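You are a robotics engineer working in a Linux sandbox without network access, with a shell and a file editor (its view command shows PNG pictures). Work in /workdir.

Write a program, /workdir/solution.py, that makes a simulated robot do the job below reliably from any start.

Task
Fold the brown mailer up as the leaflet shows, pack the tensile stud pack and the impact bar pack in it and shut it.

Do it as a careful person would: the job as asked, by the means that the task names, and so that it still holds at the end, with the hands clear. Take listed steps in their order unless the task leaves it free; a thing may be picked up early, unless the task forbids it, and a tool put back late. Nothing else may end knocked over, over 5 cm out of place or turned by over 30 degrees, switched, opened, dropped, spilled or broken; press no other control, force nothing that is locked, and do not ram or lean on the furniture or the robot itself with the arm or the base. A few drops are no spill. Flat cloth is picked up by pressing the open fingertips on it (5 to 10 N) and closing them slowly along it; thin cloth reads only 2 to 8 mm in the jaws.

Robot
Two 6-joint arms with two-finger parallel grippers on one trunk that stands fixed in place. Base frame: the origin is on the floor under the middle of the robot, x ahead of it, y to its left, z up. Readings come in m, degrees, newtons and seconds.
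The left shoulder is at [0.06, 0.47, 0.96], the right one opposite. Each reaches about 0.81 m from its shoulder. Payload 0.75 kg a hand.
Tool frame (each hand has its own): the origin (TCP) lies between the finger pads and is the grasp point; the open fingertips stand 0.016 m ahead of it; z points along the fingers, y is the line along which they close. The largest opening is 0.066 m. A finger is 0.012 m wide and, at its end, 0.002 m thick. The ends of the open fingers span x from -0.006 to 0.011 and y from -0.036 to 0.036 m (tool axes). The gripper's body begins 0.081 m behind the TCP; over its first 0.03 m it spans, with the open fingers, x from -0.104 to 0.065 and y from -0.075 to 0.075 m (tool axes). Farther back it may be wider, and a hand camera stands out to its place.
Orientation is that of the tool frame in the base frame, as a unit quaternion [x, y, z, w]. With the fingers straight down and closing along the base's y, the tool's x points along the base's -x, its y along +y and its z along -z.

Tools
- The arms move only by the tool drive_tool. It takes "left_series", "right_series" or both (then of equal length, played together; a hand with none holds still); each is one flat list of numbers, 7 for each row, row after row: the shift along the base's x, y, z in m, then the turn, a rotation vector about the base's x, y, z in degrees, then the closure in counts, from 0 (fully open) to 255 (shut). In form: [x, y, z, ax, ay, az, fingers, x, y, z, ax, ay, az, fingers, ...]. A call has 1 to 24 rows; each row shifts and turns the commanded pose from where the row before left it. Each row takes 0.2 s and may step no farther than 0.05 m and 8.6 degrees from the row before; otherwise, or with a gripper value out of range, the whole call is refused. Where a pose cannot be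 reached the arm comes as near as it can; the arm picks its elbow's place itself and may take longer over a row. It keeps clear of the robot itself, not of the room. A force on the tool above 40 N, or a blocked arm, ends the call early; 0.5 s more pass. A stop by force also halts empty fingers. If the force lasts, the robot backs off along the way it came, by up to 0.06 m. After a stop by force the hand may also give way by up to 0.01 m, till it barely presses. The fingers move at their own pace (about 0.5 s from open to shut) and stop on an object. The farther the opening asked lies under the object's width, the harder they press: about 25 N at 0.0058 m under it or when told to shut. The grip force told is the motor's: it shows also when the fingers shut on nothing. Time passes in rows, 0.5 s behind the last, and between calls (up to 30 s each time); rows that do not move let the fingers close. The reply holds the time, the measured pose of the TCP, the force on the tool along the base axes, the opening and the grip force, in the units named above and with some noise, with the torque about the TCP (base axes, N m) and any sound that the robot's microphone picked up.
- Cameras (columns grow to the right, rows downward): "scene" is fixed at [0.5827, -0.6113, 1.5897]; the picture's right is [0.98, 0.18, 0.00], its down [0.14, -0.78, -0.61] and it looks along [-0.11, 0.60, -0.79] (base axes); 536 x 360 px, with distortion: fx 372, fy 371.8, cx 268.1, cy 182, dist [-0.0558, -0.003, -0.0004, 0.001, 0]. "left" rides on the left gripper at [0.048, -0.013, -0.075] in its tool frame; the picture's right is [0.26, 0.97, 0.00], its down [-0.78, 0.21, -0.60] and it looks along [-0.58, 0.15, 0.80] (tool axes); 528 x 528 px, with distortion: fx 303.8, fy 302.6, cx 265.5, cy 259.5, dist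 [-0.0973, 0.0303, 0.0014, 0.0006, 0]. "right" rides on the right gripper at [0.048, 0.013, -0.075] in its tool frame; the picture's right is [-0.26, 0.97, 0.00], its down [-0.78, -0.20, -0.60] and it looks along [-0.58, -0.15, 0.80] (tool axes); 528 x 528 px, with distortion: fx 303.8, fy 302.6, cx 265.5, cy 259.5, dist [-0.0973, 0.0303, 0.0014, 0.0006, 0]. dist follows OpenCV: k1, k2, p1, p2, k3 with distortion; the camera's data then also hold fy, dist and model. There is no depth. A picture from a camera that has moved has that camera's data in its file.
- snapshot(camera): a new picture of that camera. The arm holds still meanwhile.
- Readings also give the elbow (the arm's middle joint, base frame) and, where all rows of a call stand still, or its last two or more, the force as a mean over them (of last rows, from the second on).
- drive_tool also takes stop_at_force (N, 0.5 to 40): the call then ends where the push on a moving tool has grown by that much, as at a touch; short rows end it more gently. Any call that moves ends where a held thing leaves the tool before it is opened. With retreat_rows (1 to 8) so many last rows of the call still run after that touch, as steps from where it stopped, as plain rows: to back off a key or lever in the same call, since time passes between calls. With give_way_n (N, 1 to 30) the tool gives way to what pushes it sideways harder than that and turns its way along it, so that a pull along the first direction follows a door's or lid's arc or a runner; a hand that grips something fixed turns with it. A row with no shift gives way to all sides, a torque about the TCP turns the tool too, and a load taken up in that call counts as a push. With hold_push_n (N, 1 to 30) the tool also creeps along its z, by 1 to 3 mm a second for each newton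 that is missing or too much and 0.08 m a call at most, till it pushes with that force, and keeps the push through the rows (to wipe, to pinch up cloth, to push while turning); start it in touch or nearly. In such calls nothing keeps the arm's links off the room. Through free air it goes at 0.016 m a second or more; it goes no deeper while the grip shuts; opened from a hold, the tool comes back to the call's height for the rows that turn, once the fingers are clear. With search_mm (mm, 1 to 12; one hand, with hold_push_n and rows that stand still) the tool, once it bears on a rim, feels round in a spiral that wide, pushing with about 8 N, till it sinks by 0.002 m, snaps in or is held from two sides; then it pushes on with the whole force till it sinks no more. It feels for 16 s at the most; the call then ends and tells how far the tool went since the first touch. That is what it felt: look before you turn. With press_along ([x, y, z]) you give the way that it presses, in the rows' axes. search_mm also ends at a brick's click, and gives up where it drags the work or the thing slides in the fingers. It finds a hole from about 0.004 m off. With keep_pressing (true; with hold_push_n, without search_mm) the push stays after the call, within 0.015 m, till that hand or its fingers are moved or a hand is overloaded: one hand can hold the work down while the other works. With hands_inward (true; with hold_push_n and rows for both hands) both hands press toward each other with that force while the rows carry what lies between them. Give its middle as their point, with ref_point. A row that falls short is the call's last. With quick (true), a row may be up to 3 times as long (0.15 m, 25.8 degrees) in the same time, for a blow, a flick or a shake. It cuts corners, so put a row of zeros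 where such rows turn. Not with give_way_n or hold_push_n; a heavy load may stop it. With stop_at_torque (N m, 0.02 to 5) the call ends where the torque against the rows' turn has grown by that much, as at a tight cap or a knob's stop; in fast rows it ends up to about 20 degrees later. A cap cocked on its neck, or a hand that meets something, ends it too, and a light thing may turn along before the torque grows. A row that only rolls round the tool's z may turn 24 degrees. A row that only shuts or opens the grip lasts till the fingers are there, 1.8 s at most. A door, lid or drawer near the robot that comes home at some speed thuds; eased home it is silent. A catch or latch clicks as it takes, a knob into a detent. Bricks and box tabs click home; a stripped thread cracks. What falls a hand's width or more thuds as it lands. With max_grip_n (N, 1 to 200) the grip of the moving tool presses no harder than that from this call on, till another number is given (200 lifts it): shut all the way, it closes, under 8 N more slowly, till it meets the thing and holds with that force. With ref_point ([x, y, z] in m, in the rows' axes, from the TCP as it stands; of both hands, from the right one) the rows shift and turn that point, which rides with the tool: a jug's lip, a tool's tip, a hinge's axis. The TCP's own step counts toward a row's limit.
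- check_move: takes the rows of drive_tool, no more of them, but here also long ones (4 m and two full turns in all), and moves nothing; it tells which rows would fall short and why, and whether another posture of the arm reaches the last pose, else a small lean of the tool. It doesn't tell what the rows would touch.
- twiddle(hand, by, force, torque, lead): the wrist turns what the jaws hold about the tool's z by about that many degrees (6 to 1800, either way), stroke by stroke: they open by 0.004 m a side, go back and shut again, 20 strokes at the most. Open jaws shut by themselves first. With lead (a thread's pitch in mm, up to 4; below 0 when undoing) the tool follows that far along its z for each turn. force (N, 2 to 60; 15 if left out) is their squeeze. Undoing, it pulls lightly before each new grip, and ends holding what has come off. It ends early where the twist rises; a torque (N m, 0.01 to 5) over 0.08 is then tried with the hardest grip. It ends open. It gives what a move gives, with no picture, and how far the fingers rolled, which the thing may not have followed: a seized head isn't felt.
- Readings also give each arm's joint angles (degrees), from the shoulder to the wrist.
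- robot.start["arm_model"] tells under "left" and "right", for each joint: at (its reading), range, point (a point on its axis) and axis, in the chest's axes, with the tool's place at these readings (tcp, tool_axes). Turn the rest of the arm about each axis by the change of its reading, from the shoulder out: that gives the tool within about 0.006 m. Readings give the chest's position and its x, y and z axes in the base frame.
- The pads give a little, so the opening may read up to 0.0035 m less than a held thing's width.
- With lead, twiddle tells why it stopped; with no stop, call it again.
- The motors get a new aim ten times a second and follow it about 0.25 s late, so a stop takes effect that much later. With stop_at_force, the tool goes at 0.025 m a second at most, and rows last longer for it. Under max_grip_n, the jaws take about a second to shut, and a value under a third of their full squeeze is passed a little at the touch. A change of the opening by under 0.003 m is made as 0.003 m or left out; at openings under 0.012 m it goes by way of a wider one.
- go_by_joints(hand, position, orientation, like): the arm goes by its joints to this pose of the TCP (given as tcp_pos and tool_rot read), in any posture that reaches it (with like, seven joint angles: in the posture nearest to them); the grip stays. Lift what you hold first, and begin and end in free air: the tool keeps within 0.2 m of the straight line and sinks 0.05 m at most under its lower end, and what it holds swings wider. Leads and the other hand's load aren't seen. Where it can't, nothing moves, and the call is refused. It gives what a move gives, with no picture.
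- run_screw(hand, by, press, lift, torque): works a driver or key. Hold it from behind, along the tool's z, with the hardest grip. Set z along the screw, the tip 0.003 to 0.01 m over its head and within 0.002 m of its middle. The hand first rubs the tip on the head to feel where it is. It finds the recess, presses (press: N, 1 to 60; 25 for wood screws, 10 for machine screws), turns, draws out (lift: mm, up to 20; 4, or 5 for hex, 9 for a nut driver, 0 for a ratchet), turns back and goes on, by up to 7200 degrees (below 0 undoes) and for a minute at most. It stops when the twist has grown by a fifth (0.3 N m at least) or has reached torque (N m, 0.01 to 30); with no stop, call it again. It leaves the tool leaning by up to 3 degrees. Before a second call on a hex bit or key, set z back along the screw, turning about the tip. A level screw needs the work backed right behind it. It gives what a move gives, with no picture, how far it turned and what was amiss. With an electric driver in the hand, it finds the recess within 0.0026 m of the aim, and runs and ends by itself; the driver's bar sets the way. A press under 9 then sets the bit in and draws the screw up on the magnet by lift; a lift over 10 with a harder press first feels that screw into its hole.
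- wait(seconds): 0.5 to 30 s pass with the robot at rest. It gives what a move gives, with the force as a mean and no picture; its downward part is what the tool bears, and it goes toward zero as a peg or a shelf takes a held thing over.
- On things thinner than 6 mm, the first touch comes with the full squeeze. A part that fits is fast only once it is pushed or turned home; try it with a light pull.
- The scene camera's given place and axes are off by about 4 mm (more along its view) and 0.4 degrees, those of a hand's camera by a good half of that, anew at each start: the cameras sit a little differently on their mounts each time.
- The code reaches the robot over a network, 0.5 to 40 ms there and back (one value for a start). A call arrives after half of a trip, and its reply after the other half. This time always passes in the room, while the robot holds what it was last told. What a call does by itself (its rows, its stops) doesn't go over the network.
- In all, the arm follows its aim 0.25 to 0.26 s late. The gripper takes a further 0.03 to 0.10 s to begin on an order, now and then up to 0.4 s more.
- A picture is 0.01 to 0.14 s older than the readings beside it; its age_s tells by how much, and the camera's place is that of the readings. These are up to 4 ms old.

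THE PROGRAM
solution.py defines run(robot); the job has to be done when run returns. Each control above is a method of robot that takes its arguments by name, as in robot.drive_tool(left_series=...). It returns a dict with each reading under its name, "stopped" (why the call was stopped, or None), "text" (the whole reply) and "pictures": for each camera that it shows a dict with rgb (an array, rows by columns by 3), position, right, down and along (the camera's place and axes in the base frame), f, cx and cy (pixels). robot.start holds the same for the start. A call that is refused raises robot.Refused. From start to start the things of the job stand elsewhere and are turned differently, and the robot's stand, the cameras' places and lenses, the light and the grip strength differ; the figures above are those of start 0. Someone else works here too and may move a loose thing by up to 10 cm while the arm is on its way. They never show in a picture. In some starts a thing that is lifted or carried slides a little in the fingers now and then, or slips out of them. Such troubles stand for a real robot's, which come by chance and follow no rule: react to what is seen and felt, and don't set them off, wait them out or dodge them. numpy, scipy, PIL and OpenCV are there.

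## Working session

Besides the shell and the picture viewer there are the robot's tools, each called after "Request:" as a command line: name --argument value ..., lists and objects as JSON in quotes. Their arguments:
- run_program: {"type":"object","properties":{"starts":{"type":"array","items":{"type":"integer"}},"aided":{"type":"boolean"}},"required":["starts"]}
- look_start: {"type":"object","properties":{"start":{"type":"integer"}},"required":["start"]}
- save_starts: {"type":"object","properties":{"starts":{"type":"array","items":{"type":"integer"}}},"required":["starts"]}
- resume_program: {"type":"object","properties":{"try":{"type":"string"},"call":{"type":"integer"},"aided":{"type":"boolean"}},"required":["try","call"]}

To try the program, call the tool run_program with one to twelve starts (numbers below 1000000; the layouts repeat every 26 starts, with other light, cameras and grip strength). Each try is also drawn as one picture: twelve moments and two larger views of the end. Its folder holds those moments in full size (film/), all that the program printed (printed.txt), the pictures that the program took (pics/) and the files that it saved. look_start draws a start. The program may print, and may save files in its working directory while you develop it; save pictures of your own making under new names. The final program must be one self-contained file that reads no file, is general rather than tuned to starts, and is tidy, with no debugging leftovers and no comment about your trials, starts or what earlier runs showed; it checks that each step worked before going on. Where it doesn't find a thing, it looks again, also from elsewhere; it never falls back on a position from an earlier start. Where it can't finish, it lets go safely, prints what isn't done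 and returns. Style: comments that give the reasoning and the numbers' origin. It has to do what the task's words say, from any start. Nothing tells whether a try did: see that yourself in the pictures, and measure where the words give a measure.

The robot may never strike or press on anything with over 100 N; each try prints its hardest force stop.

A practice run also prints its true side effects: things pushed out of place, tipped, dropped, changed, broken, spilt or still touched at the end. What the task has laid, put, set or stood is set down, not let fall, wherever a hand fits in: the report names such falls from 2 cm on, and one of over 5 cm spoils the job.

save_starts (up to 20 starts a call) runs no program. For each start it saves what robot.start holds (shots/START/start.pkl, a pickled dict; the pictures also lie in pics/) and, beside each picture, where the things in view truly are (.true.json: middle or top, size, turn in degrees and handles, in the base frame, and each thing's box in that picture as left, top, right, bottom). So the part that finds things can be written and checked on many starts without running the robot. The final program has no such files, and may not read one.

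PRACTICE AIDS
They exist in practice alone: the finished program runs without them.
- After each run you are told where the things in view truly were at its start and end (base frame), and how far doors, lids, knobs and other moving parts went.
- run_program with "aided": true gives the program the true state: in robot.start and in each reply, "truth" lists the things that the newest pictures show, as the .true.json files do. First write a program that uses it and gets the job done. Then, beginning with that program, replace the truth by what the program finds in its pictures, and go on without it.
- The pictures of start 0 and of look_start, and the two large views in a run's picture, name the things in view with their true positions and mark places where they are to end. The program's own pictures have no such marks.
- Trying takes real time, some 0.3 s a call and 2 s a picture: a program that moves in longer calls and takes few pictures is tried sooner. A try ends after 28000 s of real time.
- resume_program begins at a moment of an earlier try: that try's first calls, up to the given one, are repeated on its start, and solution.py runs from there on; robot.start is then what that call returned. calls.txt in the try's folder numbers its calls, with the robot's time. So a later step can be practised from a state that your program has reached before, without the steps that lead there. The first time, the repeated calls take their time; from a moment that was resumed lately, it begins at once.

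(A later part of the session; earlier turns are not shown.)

```bash
cd /workdir; ls; wc dev/*.py | tail -80; cat b.sh
```

```text
b.sh
crop.sh
dev
ed.py
last.sh
lg.sh
mont.py
old
pics
runs
shots
solution.py
start0
sum.sh
view
   151    662  10095 dev/bot.py
    22     77   1266 dev/cal1.py
    38    146   2357 dev/cal2.py
    29    110   1992 dev/cal3.py
    21     65   1447 dev/col.py
    56    207   2850 dev/dry.py
    20     59   1572 dev/e1.py
    16     62   1067 dev/e10.py
    23     66   1454 dev/e11.py
    25     67   1467 dev/e12.py
    25     77   1775 dev/e13.py
    34    104   2374 dev/e14.py
    26     81   1938 dev/e15.py
    12     35    752 dev/e16.py
    15     49   1278 dev/e17.py
    11     28    696 dev/e18.py
     5     19    410 dev/e19.py
    14     33    818 dev/e2.py
     3      7    145 dev/e20.py
    15     59   1131 dev/e21.py
    14     61   1510 dev/e22.py
     3      7    140 dev/e23.py
    13     55   1176 dev/e24.py
     5     18    385 dev/e25.py
     7     24    466 dev/e26.py
    14     48    805 dev/e3.py
     5     29    457 dev/e30.py
     8     26    578 dev/e31.py
    15     54   1306 dev/e32.py
    10     42    981 dev/e33.py
     5     18    277 dev/e34.py
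    14     61   1302 dev/e35.py
     9     50    916 dev/e36.py
    10     39    915 dev/e37.py
    11     39    774 dev/e38.py
     3     10    188 dev/e39.py
    14     52   1076 dev/e4.py
     9     33    591 dev/e40.py
    12     51   1024 dev/e41.py
    17     71   1534 dev/e42.py
    13     57   1286 dev/e43.py
     5     23    509 dev/e44.py
    17     94   2140 dev/e45.py
     2      5     54 dev/e46.py
    14     57   1175 dev/e47.py
    17     73   1426 dev/e48.py
    11     40    717 dev/e5.py
     2      4     44 dev/e50.py
    15     36    833 dev/e51.py
     2     16    222 dev/e52.py
     4      9    159 dev/e53.py
    12     39   1025 dev/e6.py
    17     57   1276 dev/e7.py
    22     78   1661 dev/e8.py
    30    139   1809 dev/e9.py
    82    231   4917 dev/geo.py
    13     36    839 dev/handview.py
    21     69   1654 dev/id1.py
     9     22    561 dev/id2.py
    18     85   1254 dev/id3.py
    23    103   1703 dev/id4.py
    28     93   1752 dev/id5.py
    99    435   8029 dev/job.py
    42    147   2269 dev/lib0.py
    74    415   6602 dev/look.py
    14     36    801 dev/maps.py
    15     50    951 dev/maps2.py
    31    112   2321 dev/maps3.py
    19     87   1316 dev/off.py
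   292   1451  23457 dev/ops.py
    63    152   3766 dev/outline.py
    75    438   6436 dev/packs.py
    69    291   4853 dev/plan.py
   134    604  10342 dev/plan2.py
   135    644  10937 dev/prim.py
   130    730  11284 dev/see.py
    37    143   2992 dev/stage.py
    10     27    546 dev/util.py
  2375   9929 177203 total
cd /workdir/dev; cat geo.py bot.py plan2.py ops.py see.py look.py packs.py stage.py job.py $1.py > /workdir/solution.py
```

```bash
cd /workdir; cat dev/geo.py dev/bot.py
```

```text
import numpy as np, cv2, pickle, json, copy, time
from scipy.spatial.transform import Rotation as Rot
from scipy import ndimage
from scipy.optimize import least_squares
np.set_printoptions(precision=2, suppress=True, linewidth=200)
EX,EY,EZ=np.eye(3)
def unit(v):
    v=np.asarray(v,float); return v/np.linalg.norm(v)
def rv(R): return np.degrees(Rot.from_matrix(R).as_rotvec())
def rot(v): return Rot.from_rotvec(np.radians(v)).as_matrix()
def pose(R=np.eye(3),p=(0,0,0)):
    T=np.eye(4); T[:3,:3]=R; T[:3,3]=p; return T
def inv(T): return pose(T[:3,:3].T,-T[:3,:3].T@T[:3,3])
def ap(T,P): return np.asarray(P,float)@T[:3,:3].T+T[:3,3]
def about(p,v):
    R=rot(v); p=np.asarray(p,float); return pose(R,p-R@p)
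def frame(z,y):
    z=unit(z); y=np.asarray(y,float); y=unit(y-z*(y@z)); return np.column_stack([np.cross(y,z),y,z])
DOWN=frame([0,0,-1],[0,1,0])

THICK=2.8
def mirror(half): return half+[(-x,y) for x,y in half[::-1]]
def build_panels():
    P={}
    def add(n,parent,hp,d,poly): P[n]=dict(parent=parent,at=np.array([*hp,0.]),axis=np.cross([*d,0.],EZ),out=np.array([*d,0.]),poly=np.array(poly,float))
    add('base',None,(0,0),(1,0),mirror([(98.3,-61.5),(98.3,61.5)]))
    add('front','base',(0,-61.5),(0,-1),mirror([(95.3,-61.5),(95.3,-120.4),(10.5,-120.4),(9.1,-115.2),(5.3,-111.3)])+[(0,-110)][:0])
    add('back','base',(0,61.5),(0,1),mirror([(95.3,61.5),(95.3,120.6)]))
    add('lid','back',(0,120.6),(0,1),mirror([(87.3,120.6),(87.3,240.1)]))
    add('tuck','lid',(0,240.1),(0,1),mirror([(82.5,240.1),(82.5,270.6),(80.8,279),(76.1,286.2),(68.9,290.9),(60.5,292.6)]))
    for s,k in((-1,'L'),(1,'R')):
        f=lambda poly,t=1:[(s*x,t*y) for x,y in poly]
        ear=[(94.9,64.3),(149,64.3),(152.5,68),(152.5,102.5),(128,116.5),(94.9,118.7)]
        add('fear'+k,'front',(s*94.9,-90),(s,0),f(ear,-1))
        add('bear'+k,'back',(s*94.9,90),(s,0),f(ear))
        add('outer'+k,'base',(s*98.3,0),(s,0),f([(98.3,-63),(157.4,-63),(157.4,63),(98.3,63)]))
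        add('top'+k,'outer'+k,(s*157.4,0),(s,0),f([(157.4,-59.7),(164.1,-59.7),(164.1,59.7),(157.4,59.7)]))
        add('inner'+k,'top'+k,(s*164.1,0),(s,0),f([(164.1,-59.7),(221.7,-56.5),(221.7,56.5),(164.1,59.7)]))
        add('wing'+k,'lid',(s*87,180),(s,0),f([(87,123),(100,125),(110,131.5),(120,142.5),(130,157.5),(137.2,173),(137.2,215.8),(87,233.7)]))
    return P
PANELS=build_panels(); NAMES=list(PANELS); HINGES=NAMES[1:]
SLOTS=[np.array([(s*89.6,t*19.6),(s*93.7,t*19.6),(s*93.7,t*44.8),(s*89.6,t*44.8)]) for s in(-1,1) for t in(-1,1)]
def panel_poses(B,ang):
    T={'base':B}
    for n in HINGES:
        p=PANELS[n]; T[n]=T[p['parent']]@about(p['at'],p['axis']*ang.get(n,0.))
    return T
class Cam:
    def __init__(s,pic):
        s.rgb=pic['rgb']; s.size=s.rgb.shape[1::-1]; s.free=None; s.arms=(); R=np.column_stack([pic['right'],pic['down'],pic['along']]); U,_,V=np.linalg.svd(R)
        s.T0=pose(U@V,np.array(pic['position'])*1000); s.T=s.T0.copy()
        s.K=np.array([[pic['f'],0,pic['cx']],[0,pic.get('fy',pic['f']),pic['cy']],[0,0,1.]]); s.dist=np.array(pic.get('dist',np.zeros(5)),float)
    def px(s,P):
        Q=ap(inv(s.T),P); z=np.maximum(Q[...,2],1e-3); x=Q[...,0]/z; y=Q[...,1]/z; r=x*x+y*y; k1,k2,p1,p2,k3=s.dist
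        r=np.minimum(r,2.5); g=1+k1*r+k2*r*r+k3*r**3
        return np.stack([s.K[0,0]*(x*g+2*p1*x*y+p2*(r+2*x*x))+s.K[0,2],s.K[1,1]*(y*g+p1*(r+2*y*y)+2*p2*x*y)+s.K[1,2]],-1)
def samp(im,uv): return cv2.remap(im,uv[...,0].astype(np.float32),uv[...,1].astype(np.float32),cv2.INTER_LINEAR,borderMode=cv2.BORDER_REPLICATE)
class Chain:
    def __init__(s,m,chest=(0,0,960.)):
        j=[0,1,3,4,5,6]; s.at=np.array(m['at'])[j]; s.lim=np.array(m['range'])[j]
        s.pt=np.array(m['point'])[j]*1000+chest; s.ax=np.array([unit(m['axis'][k]) for k in j])
        U,_,V=np.linalg.svd(np.array(m['tool_axes']).T); s.T0=pose(U@V,np.array(m['tcp'])*1000+chest)
    def moved(s,X):
        c=copy.copy(s); c.pt=ap(X,s.pt); c.ax=s.ax@X[:3,:3].T; c.T0=X@s.T0; return c
    def fk(s,q,full=False):
        T=np.eye(4); pts=[]; axs=[]
        for p,a,d in zip(s.pt,s.ax,q-s.at):
            pts.append(ap(T,p)); axs.append(T[:3,:3]@a); T=T@about(p,a*d)
        return (T@s.T0,np.array(pts),np.array(axs)) if full else T@s.T0
    def jac(s,q):
        T,p,a=s.fk(q,True); return T,np.vstack([np.cross(a,T[:3,3]-p).T*np.pi/180,a.T])
    def ik(s,T,q):
        q=np.array(q,float)
        for _ in range(60):
            A,J=s.jac(q); e=np.r_[(T-A)[:3,3],rv(T[:3,:3]@A[:3,:3].T)]
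            if abs(e).max()<1e-3: break
            d=np.linalg.solve(J.T@J+1e-4*np.eye(6),J.T@e); q+=d/max(1,abs(d).max()/15)
        return q,abs(e).max()
    def grav(s,q):
        T,p,a=s.fk(q,True); u=unit(p[2]-p[1])
        L=[(p[1]+226*u-24*np.cross(a[1],u),.8,1),(p[2]+(p[4]-p[2])*.49,1.11,2),(ap(T,[0,0,-106]),1.12,5)]
        return sum(np.einsum('ij,ij->i',np.cross(c-p,-EZ*9.81e-3*m),a)*(np.arange(6)<=last) for c,m,last in L)
HANDS=('left','right'); JI=[0,1,3,4,5,6]
SHORT={'front wall':'front','back wall':'back','lid':'lid','tuck flap':'tuck'}
for s_,k_ in(('left','L'),('right','R')):
    SHORT.update({s_+' front ear':'fear'+k_,s_+' back ear':'bear'+k_,s_+' outer wall':'outer'+k_,s_+' wall top':'top'+k_,s_+' inner wall':'inner'+k_,s_+' lid wing':'wing'+k_})
TIP=np.array([4.5,0,16.]); DELTA=np.array([.2,.85,.55,.25,.15,.4])
KP=np.array([1.45,4.6,4.3,.5,1.25,.2])
SH={'left':np.array([60,470,960.]),'right':np.array([60,-470,960.])}
LOGF=open('log.txt','w')
def log(*a): print(*a,file=LOGF,flush=True)
def interp(A,B,u): return pose(rot(rv(B[:3,:3]@A[:3,:3].T)*u)@A[:3,:3],A[:3,3]+u*(B-A)[:3,3])
def at(p,z,y,tip=TIP):
    R=frame(z,y); return pose(R,np.asarray(p,float)-R@tip)
def dirn(az,el):
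    a,e=np.radians([az,el]); return np.array([np.cos(a)*np.cos(e),np.sin(a)*np.cos(e),-np.sin(e)])
def cnt(w): return float(np.clip(255*(1-w/66),0,255))
def hor(az): return dirn(az,0)
SAG=np.array([0,.118,.132,.36,.36,0]); F0=np.array([.305,.219,.391,.111,.096,.324]); F1=np.array([0,.4,.11,.3,.26,0])
class Stop(Exception): pass
class Saver(pickle.Pickler):
    def persistent_id(s,o): return o.__name__ if isinstance(o,type) and o.__name__ in('Arm','Chain','Cam','Pack','Mailer','Shape','Label') else None
    def reducer_override(s,o): return (object.__new__,(type(o),),{k:v for k,v in vars(o).items() if k not in('soft','M')}) if type(o).__name__ in('Arm','Chain','Cam','Pack','Mailer','Shape','Label') else NotImplemented
class Loader(pickle.Unpickler):
    def persistent_load(s,n): return globals()[n]
def dump(o,f):
    with open(f,'wb') as F: Saver(F).dump(o)
def load(f): return Loader(open(f,'rb')).load()
class Arm:
    pt=TIP; pinching=False
    def __init__(s,h,st):
        s.h=h; s.ch=s.told=Chain(st['arm_model'][h]); s.off=np.zeros(6); s.s=np.zeros(6); s.read(st)
        s.cmd=s.Tr.copy(); s.qd=s.q.copy(); s.qc=s.q.copy(); s.g=0; s.lens=Cam(st['pictures'][h]); s.lens.rgb=None; s.HE=inv(s.Tr)@s.lens.T0
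        s.x=np.c_[np.zeros(6),np.ones(6)]; s.P=np.tile(np.diag([.2**2,.25**2]),(6,1,1)); s.f=np.zeros(3); s.qh=s.q.copy(); s.run=np.zeros(6); s.way=0.; s.fr=F0
    def read(s,r):
        h=s.h; s.Tr=pose(Rot.from_quat(r[h+'_tool_rot']).as_matrix(),np.array(r[h+'_tcp_pos'])*1000)
        q=np.array(r[h+'_joint angles'])[JI]; A,J=s.told.jac(q); W=np.array([10,10,10,15,15,15.])
        e=np.r_[(s.Tr-A)[:3,3],rv(s.Tr[:3,:3]@A[:3,:3].T)]*W; J=J*W[:,None]
        s.q=q+np.linalg.solve(J.T@J+900*np.eye(6),J.T@e); s.F=np.array(r[h+'_contact_force']); s.w=r[h+'_grip_width']*1000
    @property
    def T(s): return s.ch.fk(s.q+s.off)
    @property
    def width(s): return 66*(1-s.g/255)
    @property
    def goal(s): return s.ch.fk(s.qd+s.off)
    @property
    def force(s):
        T,p,a=s.ch.fk(s.q+s.off,True); J=np.cross(a,ap(T,s.pt)-p)/1000; W=1/(KP*np.array([.15,.5,.4,.3,.25,.3]))
        return s.f+np.linalg.lstsq(J*W[:,None],KP*(s.qd-s.q)*W,rcond=None)[0]
    def row(s,T):
        q,e=s.ch.ik(T,s.qd+s.off); q=q-s.off
        if e>.5 or (q<s.ch.lim[:,0]+1).any() or (q>s.ch.lim[:,1]-1).any(): raise RuntimeError(f'{s.h} unreachable {T[:3,3]} {q} {e}')
        return s.rowq(q)
    def rowq(s,q):
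        d=q-s.qh; mv=abs(d)>[.03,.03,.04,.1,.1,.2]; sg=np.where(mv,np.sign(d),s.s)
        s.run=np.where(sg==s.s,s.run,0)+abs(d)*mv; s.s=sg; s.qh=np.where(mv,q,s.qh); s.way+=abs(q-s.qd)[:5].max(); s.qd=q; return s.send()
    def lead(s):
        T,p,a=s.ch.fk(s.qd+s.off,True); push=np.einsum('ij,j->i',np.cross(a,ap(T,s.pt)-p),s.f)/1000/KP
        sag=-SAG*s.ch.grav(s.qd+s.off); s.fr=s.s*(F0+F1*abs(sag+push*SAG*KP)); return sag+s.x[:,0]+s.fr*s.x[:,1]+push
    def send(s):
        s.qc=s.qd+s.lead(); C=s.told.fk(s.qc); r=[*((C-s.cmd)[:3,3]/1000),*rv(C[:3,:3]@s.cmd[:3,:3].T),s.g]; s.cmd=C; return r
    def learn(s):
        A,G=s.T,s.goal; e=np.linalg.norm(ap(A,TIP)-ap(G,TIP)); er=np.linalg.norm(rv(A[:3,:3]@G[:3,:3].T))
        if e>6 or er>2.5: log('  off aim',s.h,round(e,1),round(er,1))
        if e>14: s.qh=s.q.copy(); s.run*=0; return
        s.P[:,0,0]+=min(s.way,60)*.0005+.0002; s.way=0.
        for j in np.where(s.run>.3)[0]:
            H=np.array([1,s.fr[j]]); K=s.P[j]@H/(H@s.P[j]@H+[.09,.1,.15,.2,.17,.22][j]**2); s.x[j]+=K*np.clip(s.qd[j]-s.q[j],-.8,.8); s.P[j]-=np.outer(K,H@s.P[j])
        s.qh=s.q.copy(); s.run*=0
class Bot:
    holder=None; things={}; clicks=0; busy=()
    def __init__(s,robot):
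        s.r=robot; s.truth={}; s.true={}; s.ang=dict.fromkeys(HINGES,0.); s.n=0; s.scene=np.eye(4); s.latched=set(); s.packs=[]; s.packed=[]
        s.A={h:Arm(h,robot.start) for h in HANDS}; s.L,s.R=s.A['left'],s.A['right']; s.take(robot.start,0)
    def take(s,r,n=1):
        s.n+=n
        if 'left_tcp_pos' in r:
            for a in s.A.values(): a.read(r)
        s.fresh=[]
        for t in r.get('truth',[]):
            s.truth[t['name']]=t; k=SHORT.get(t['name'][13:])
            if k: s.true[k]=t['now']; s.fresh.append(k)
        odd=[l for l in r['text'].split('\n') if not any(k in l for k in('stops so far','time:','_tcp_pos','_tool_rot','_contact_force','_mean force','_ft_torque','_grip_','_joint angles','_elbow','joints allow','chest ','taken'))]
        s.clicks+=sum(l.count('click') for l in r['text'].split('\n') if l.startswith('heard')); s.time=r.get('time',getattr(s,'time',0))
        if odd and n: log('  ODD',s.n,odd)
        return r
    def mark(s,name):
        dump({k:v for k,v in vars(s).items() if k!='r'},f'state_{s.n}.pkl'); log('MARK',name,'call',s.n,'t',round(s.time))
    @staticmethod
    def restore(robot,run,call):
        b=Bot.__new__(Bot); vars(b).update(load(f'/workdir/runs/{run}/state_{call}.pkl')); b.r=robot; b.take(robot.start,0); return b
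    def B(s):
        m=s.truth['brown mailer']; return pose(rot([0,0,m['yaw']]),(m['centre'][0]*1000,m['centre'][1]*1000,741.4))
    def eye(s,h,T,w=66):
        """the hand's camera with the tool at T"""
        a=s.A[h]; o=s.A[OTHER[h]]; cam=copy.copy(a.lens); cam.T=T@a.HE; cam.free=finger_mask(cam,a.HE,w); cam.arms=swept(o,[(o.T,o.w)]); return cam
    def snap(s,c):
        pic=s.take(s.r.snapshot(camera=c))['pictures'][c]
        if c in s.A: a=s.A[c]; cam=s.eye(c,a.T,a.w); cam.q=a.q.copy(); cam.rgb=pic['rgb']
        else: cam=Cam(pic); cam.T=s.scene@cam.T; cam.arms=np.vstack([swept(a,[(a.T,a.w)]) for a in s.A.values()])
        cam.name=c; return cam
    def drive(s,rows,**kw):
        A=np.array(list(rows.values()),float); k=np.maximum(np.linalg.norm(A[...,:3],axis=2)/.049,np.linalg.norm(A[...,3:6],axis=2)/8.5).max(0).astype(int)+1
        A[...,:6]/=k[:,None]; rows=dict(zip(rows,np.repeat(A,k,1))); n=k.sum()
        for i in range(0,n,24):
            r=s.take(s.r.drive_tool(**{h+'_series':[float(x) for row in rr[i:i+24] for x in row] for h,rr in rows.items()},**kw))
            if 'out of reach' in r['text'] and not r['stopped']:
                for h in rows: a=s.A[h]; a.qd=a.q.copy(); a.qh=a.q.copy(); a.run*=0; a.cmd=a.told.fk(a.q+a.lead())
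                raise Stop()
            if r['stopped']:
                log('STOP',s.n,r['stopped'])
                if 'held thing' in r['stopped']:
                    for h in rows: a=s.A[h]; a.qd=a.q.copy(); a.qh=a.q.copy(); a.run*=0; a.send()
                    return r
                for a in s.A.values(): a.cmd=a.Tr.copy(); a.qd=a.q.copy(); a.qh=a.q.copy(); a.f=np.zeros(3); a.run*=0
                raise Stop()
        return r
    def go(s,left=None,right=None,v=150.,w=30.,hold=0,g={},free=True,**kw):
        P={h:[t if isinstance(t,tuple) else (t,None,None) for t in (T if isinstance(T,list) else [T])] for h,T in(('left',left),('right',right)) if T is not None}
        m=max(len(p) for p in P.values()); P={h:p+[p[-1]]*(m-len(p)) for h,p in P.items()}; rows={h:[] for h in P}
        for h in P: s.A[h].g=g.get(h,s.A[h].g)
        for k in range(m):
            S={h:s.A[h].goal for h in P}
            n=max(1,*[int(np.ceil(max(np.linalg.norm(ap(P[h][k][0],TIP)-ap(S[h],TIP))/v,np.linalg.norm(rv(P[h][k][0][:3,:3]@S[h][:3,:3].T))/w)*5-1e-6)) for h in P])
            for h in P:
                a=s.A[h]; T,f,wd=P[h][k]; f0,g0=a.f,a.g; E=pose(p=a.pt)
                for u in (np.arange(n)+1)/n:
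                    if f is not None: a.f=f0+u*(s.B0[:3,:3]@np.array(f,float)-f0)
                    if wd is not None: a.g=g0+u*(cnt(wd)-g0)
                    rows[h].append(a.row(interp(S[h]@E,T@E,u)@inv(E)))
                    if s.holder and s.holder[0] not in P:
                        o=s.A[s.holder[0]]; o.f=-EZ*s.holder[1]-.7*a.f*[1,1,0]; rows.setdefault(o.h,[]).append(o.send())
        for h in rows: rows[h]+=[[0]*6+[s.A[h].g]]*hold
        r=s.drive(rows,**kw)
        if free:
            for h in P: s.A[h].learn()
        return r
    def settle(s,*hands,tol=1.2,n=3):
        for _ in range(n):
            H=[h for h in hands if np.linalg.norm(ap(s.A[h].T,TIP)-ap(s.A[h].goal,TIP))>tol]
            if not H: break
            s.drive({h:[s.A[h].rowq(s.A[h].qd)] for h in H})
            for h in H: a=s.A[h]; a.run+=.3*(a.run>0); a.learn()
    def sync(s,h):
        a=s.A[h]; T=pose(p=[0,0,10])@a.Tr; s.take(s.r.go_by_joints(hand=h,position=[float(x) for x in T[:3,3]/1000],orientation=[float(x) for x in Rot.from_matrix(T[:3,:3]).as_quat()]))
        a.cmd=T; a.qd=a.q.copy(); a.qh=a.q.copy()
    def grip(s,h,g,n=3,**kw):
        s.A[h].g=g; return s.drive({h:[[0]*6+[g]]*n},**kw)
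    def tip(s,h,tip=None): return ap(inv(s.B0)@s.A[h].T,s.A[h].pt if tip is None else tip)
    def say(s,tag,*names,hands=HANDS):
        m=s.truth.get('brown mailer',dict(centre=s.B0[:3,3]/1000,yaw=0,tilt=0)); d=ap(inv(s.B0),np.array(m['centre'])*1000)
        log(s.n,tag,*[f'{h[0]} tip {s.tip(h).round(1)} err {(s.tip(h)-ap(inv(s.B0)@s.A[h].goal,s.A[h].pt)).round(1)} P {(s.B0[:3,:3].T@s.A[h].force).round(1)}' for h in hands],'raw',*[round(np.linalg.norm(a.F)) for a in s.A.values()],'box',d.round(0),m['yaw'],m['tilt'],*[f"{n}={s.true.get(n)}{'' if n in s.fresh else '?'}" for n in names])
PARK={'left':pose(DOWN,[330,300,1020]),'right':pose(DOWN,[330,-300,1020])}
```

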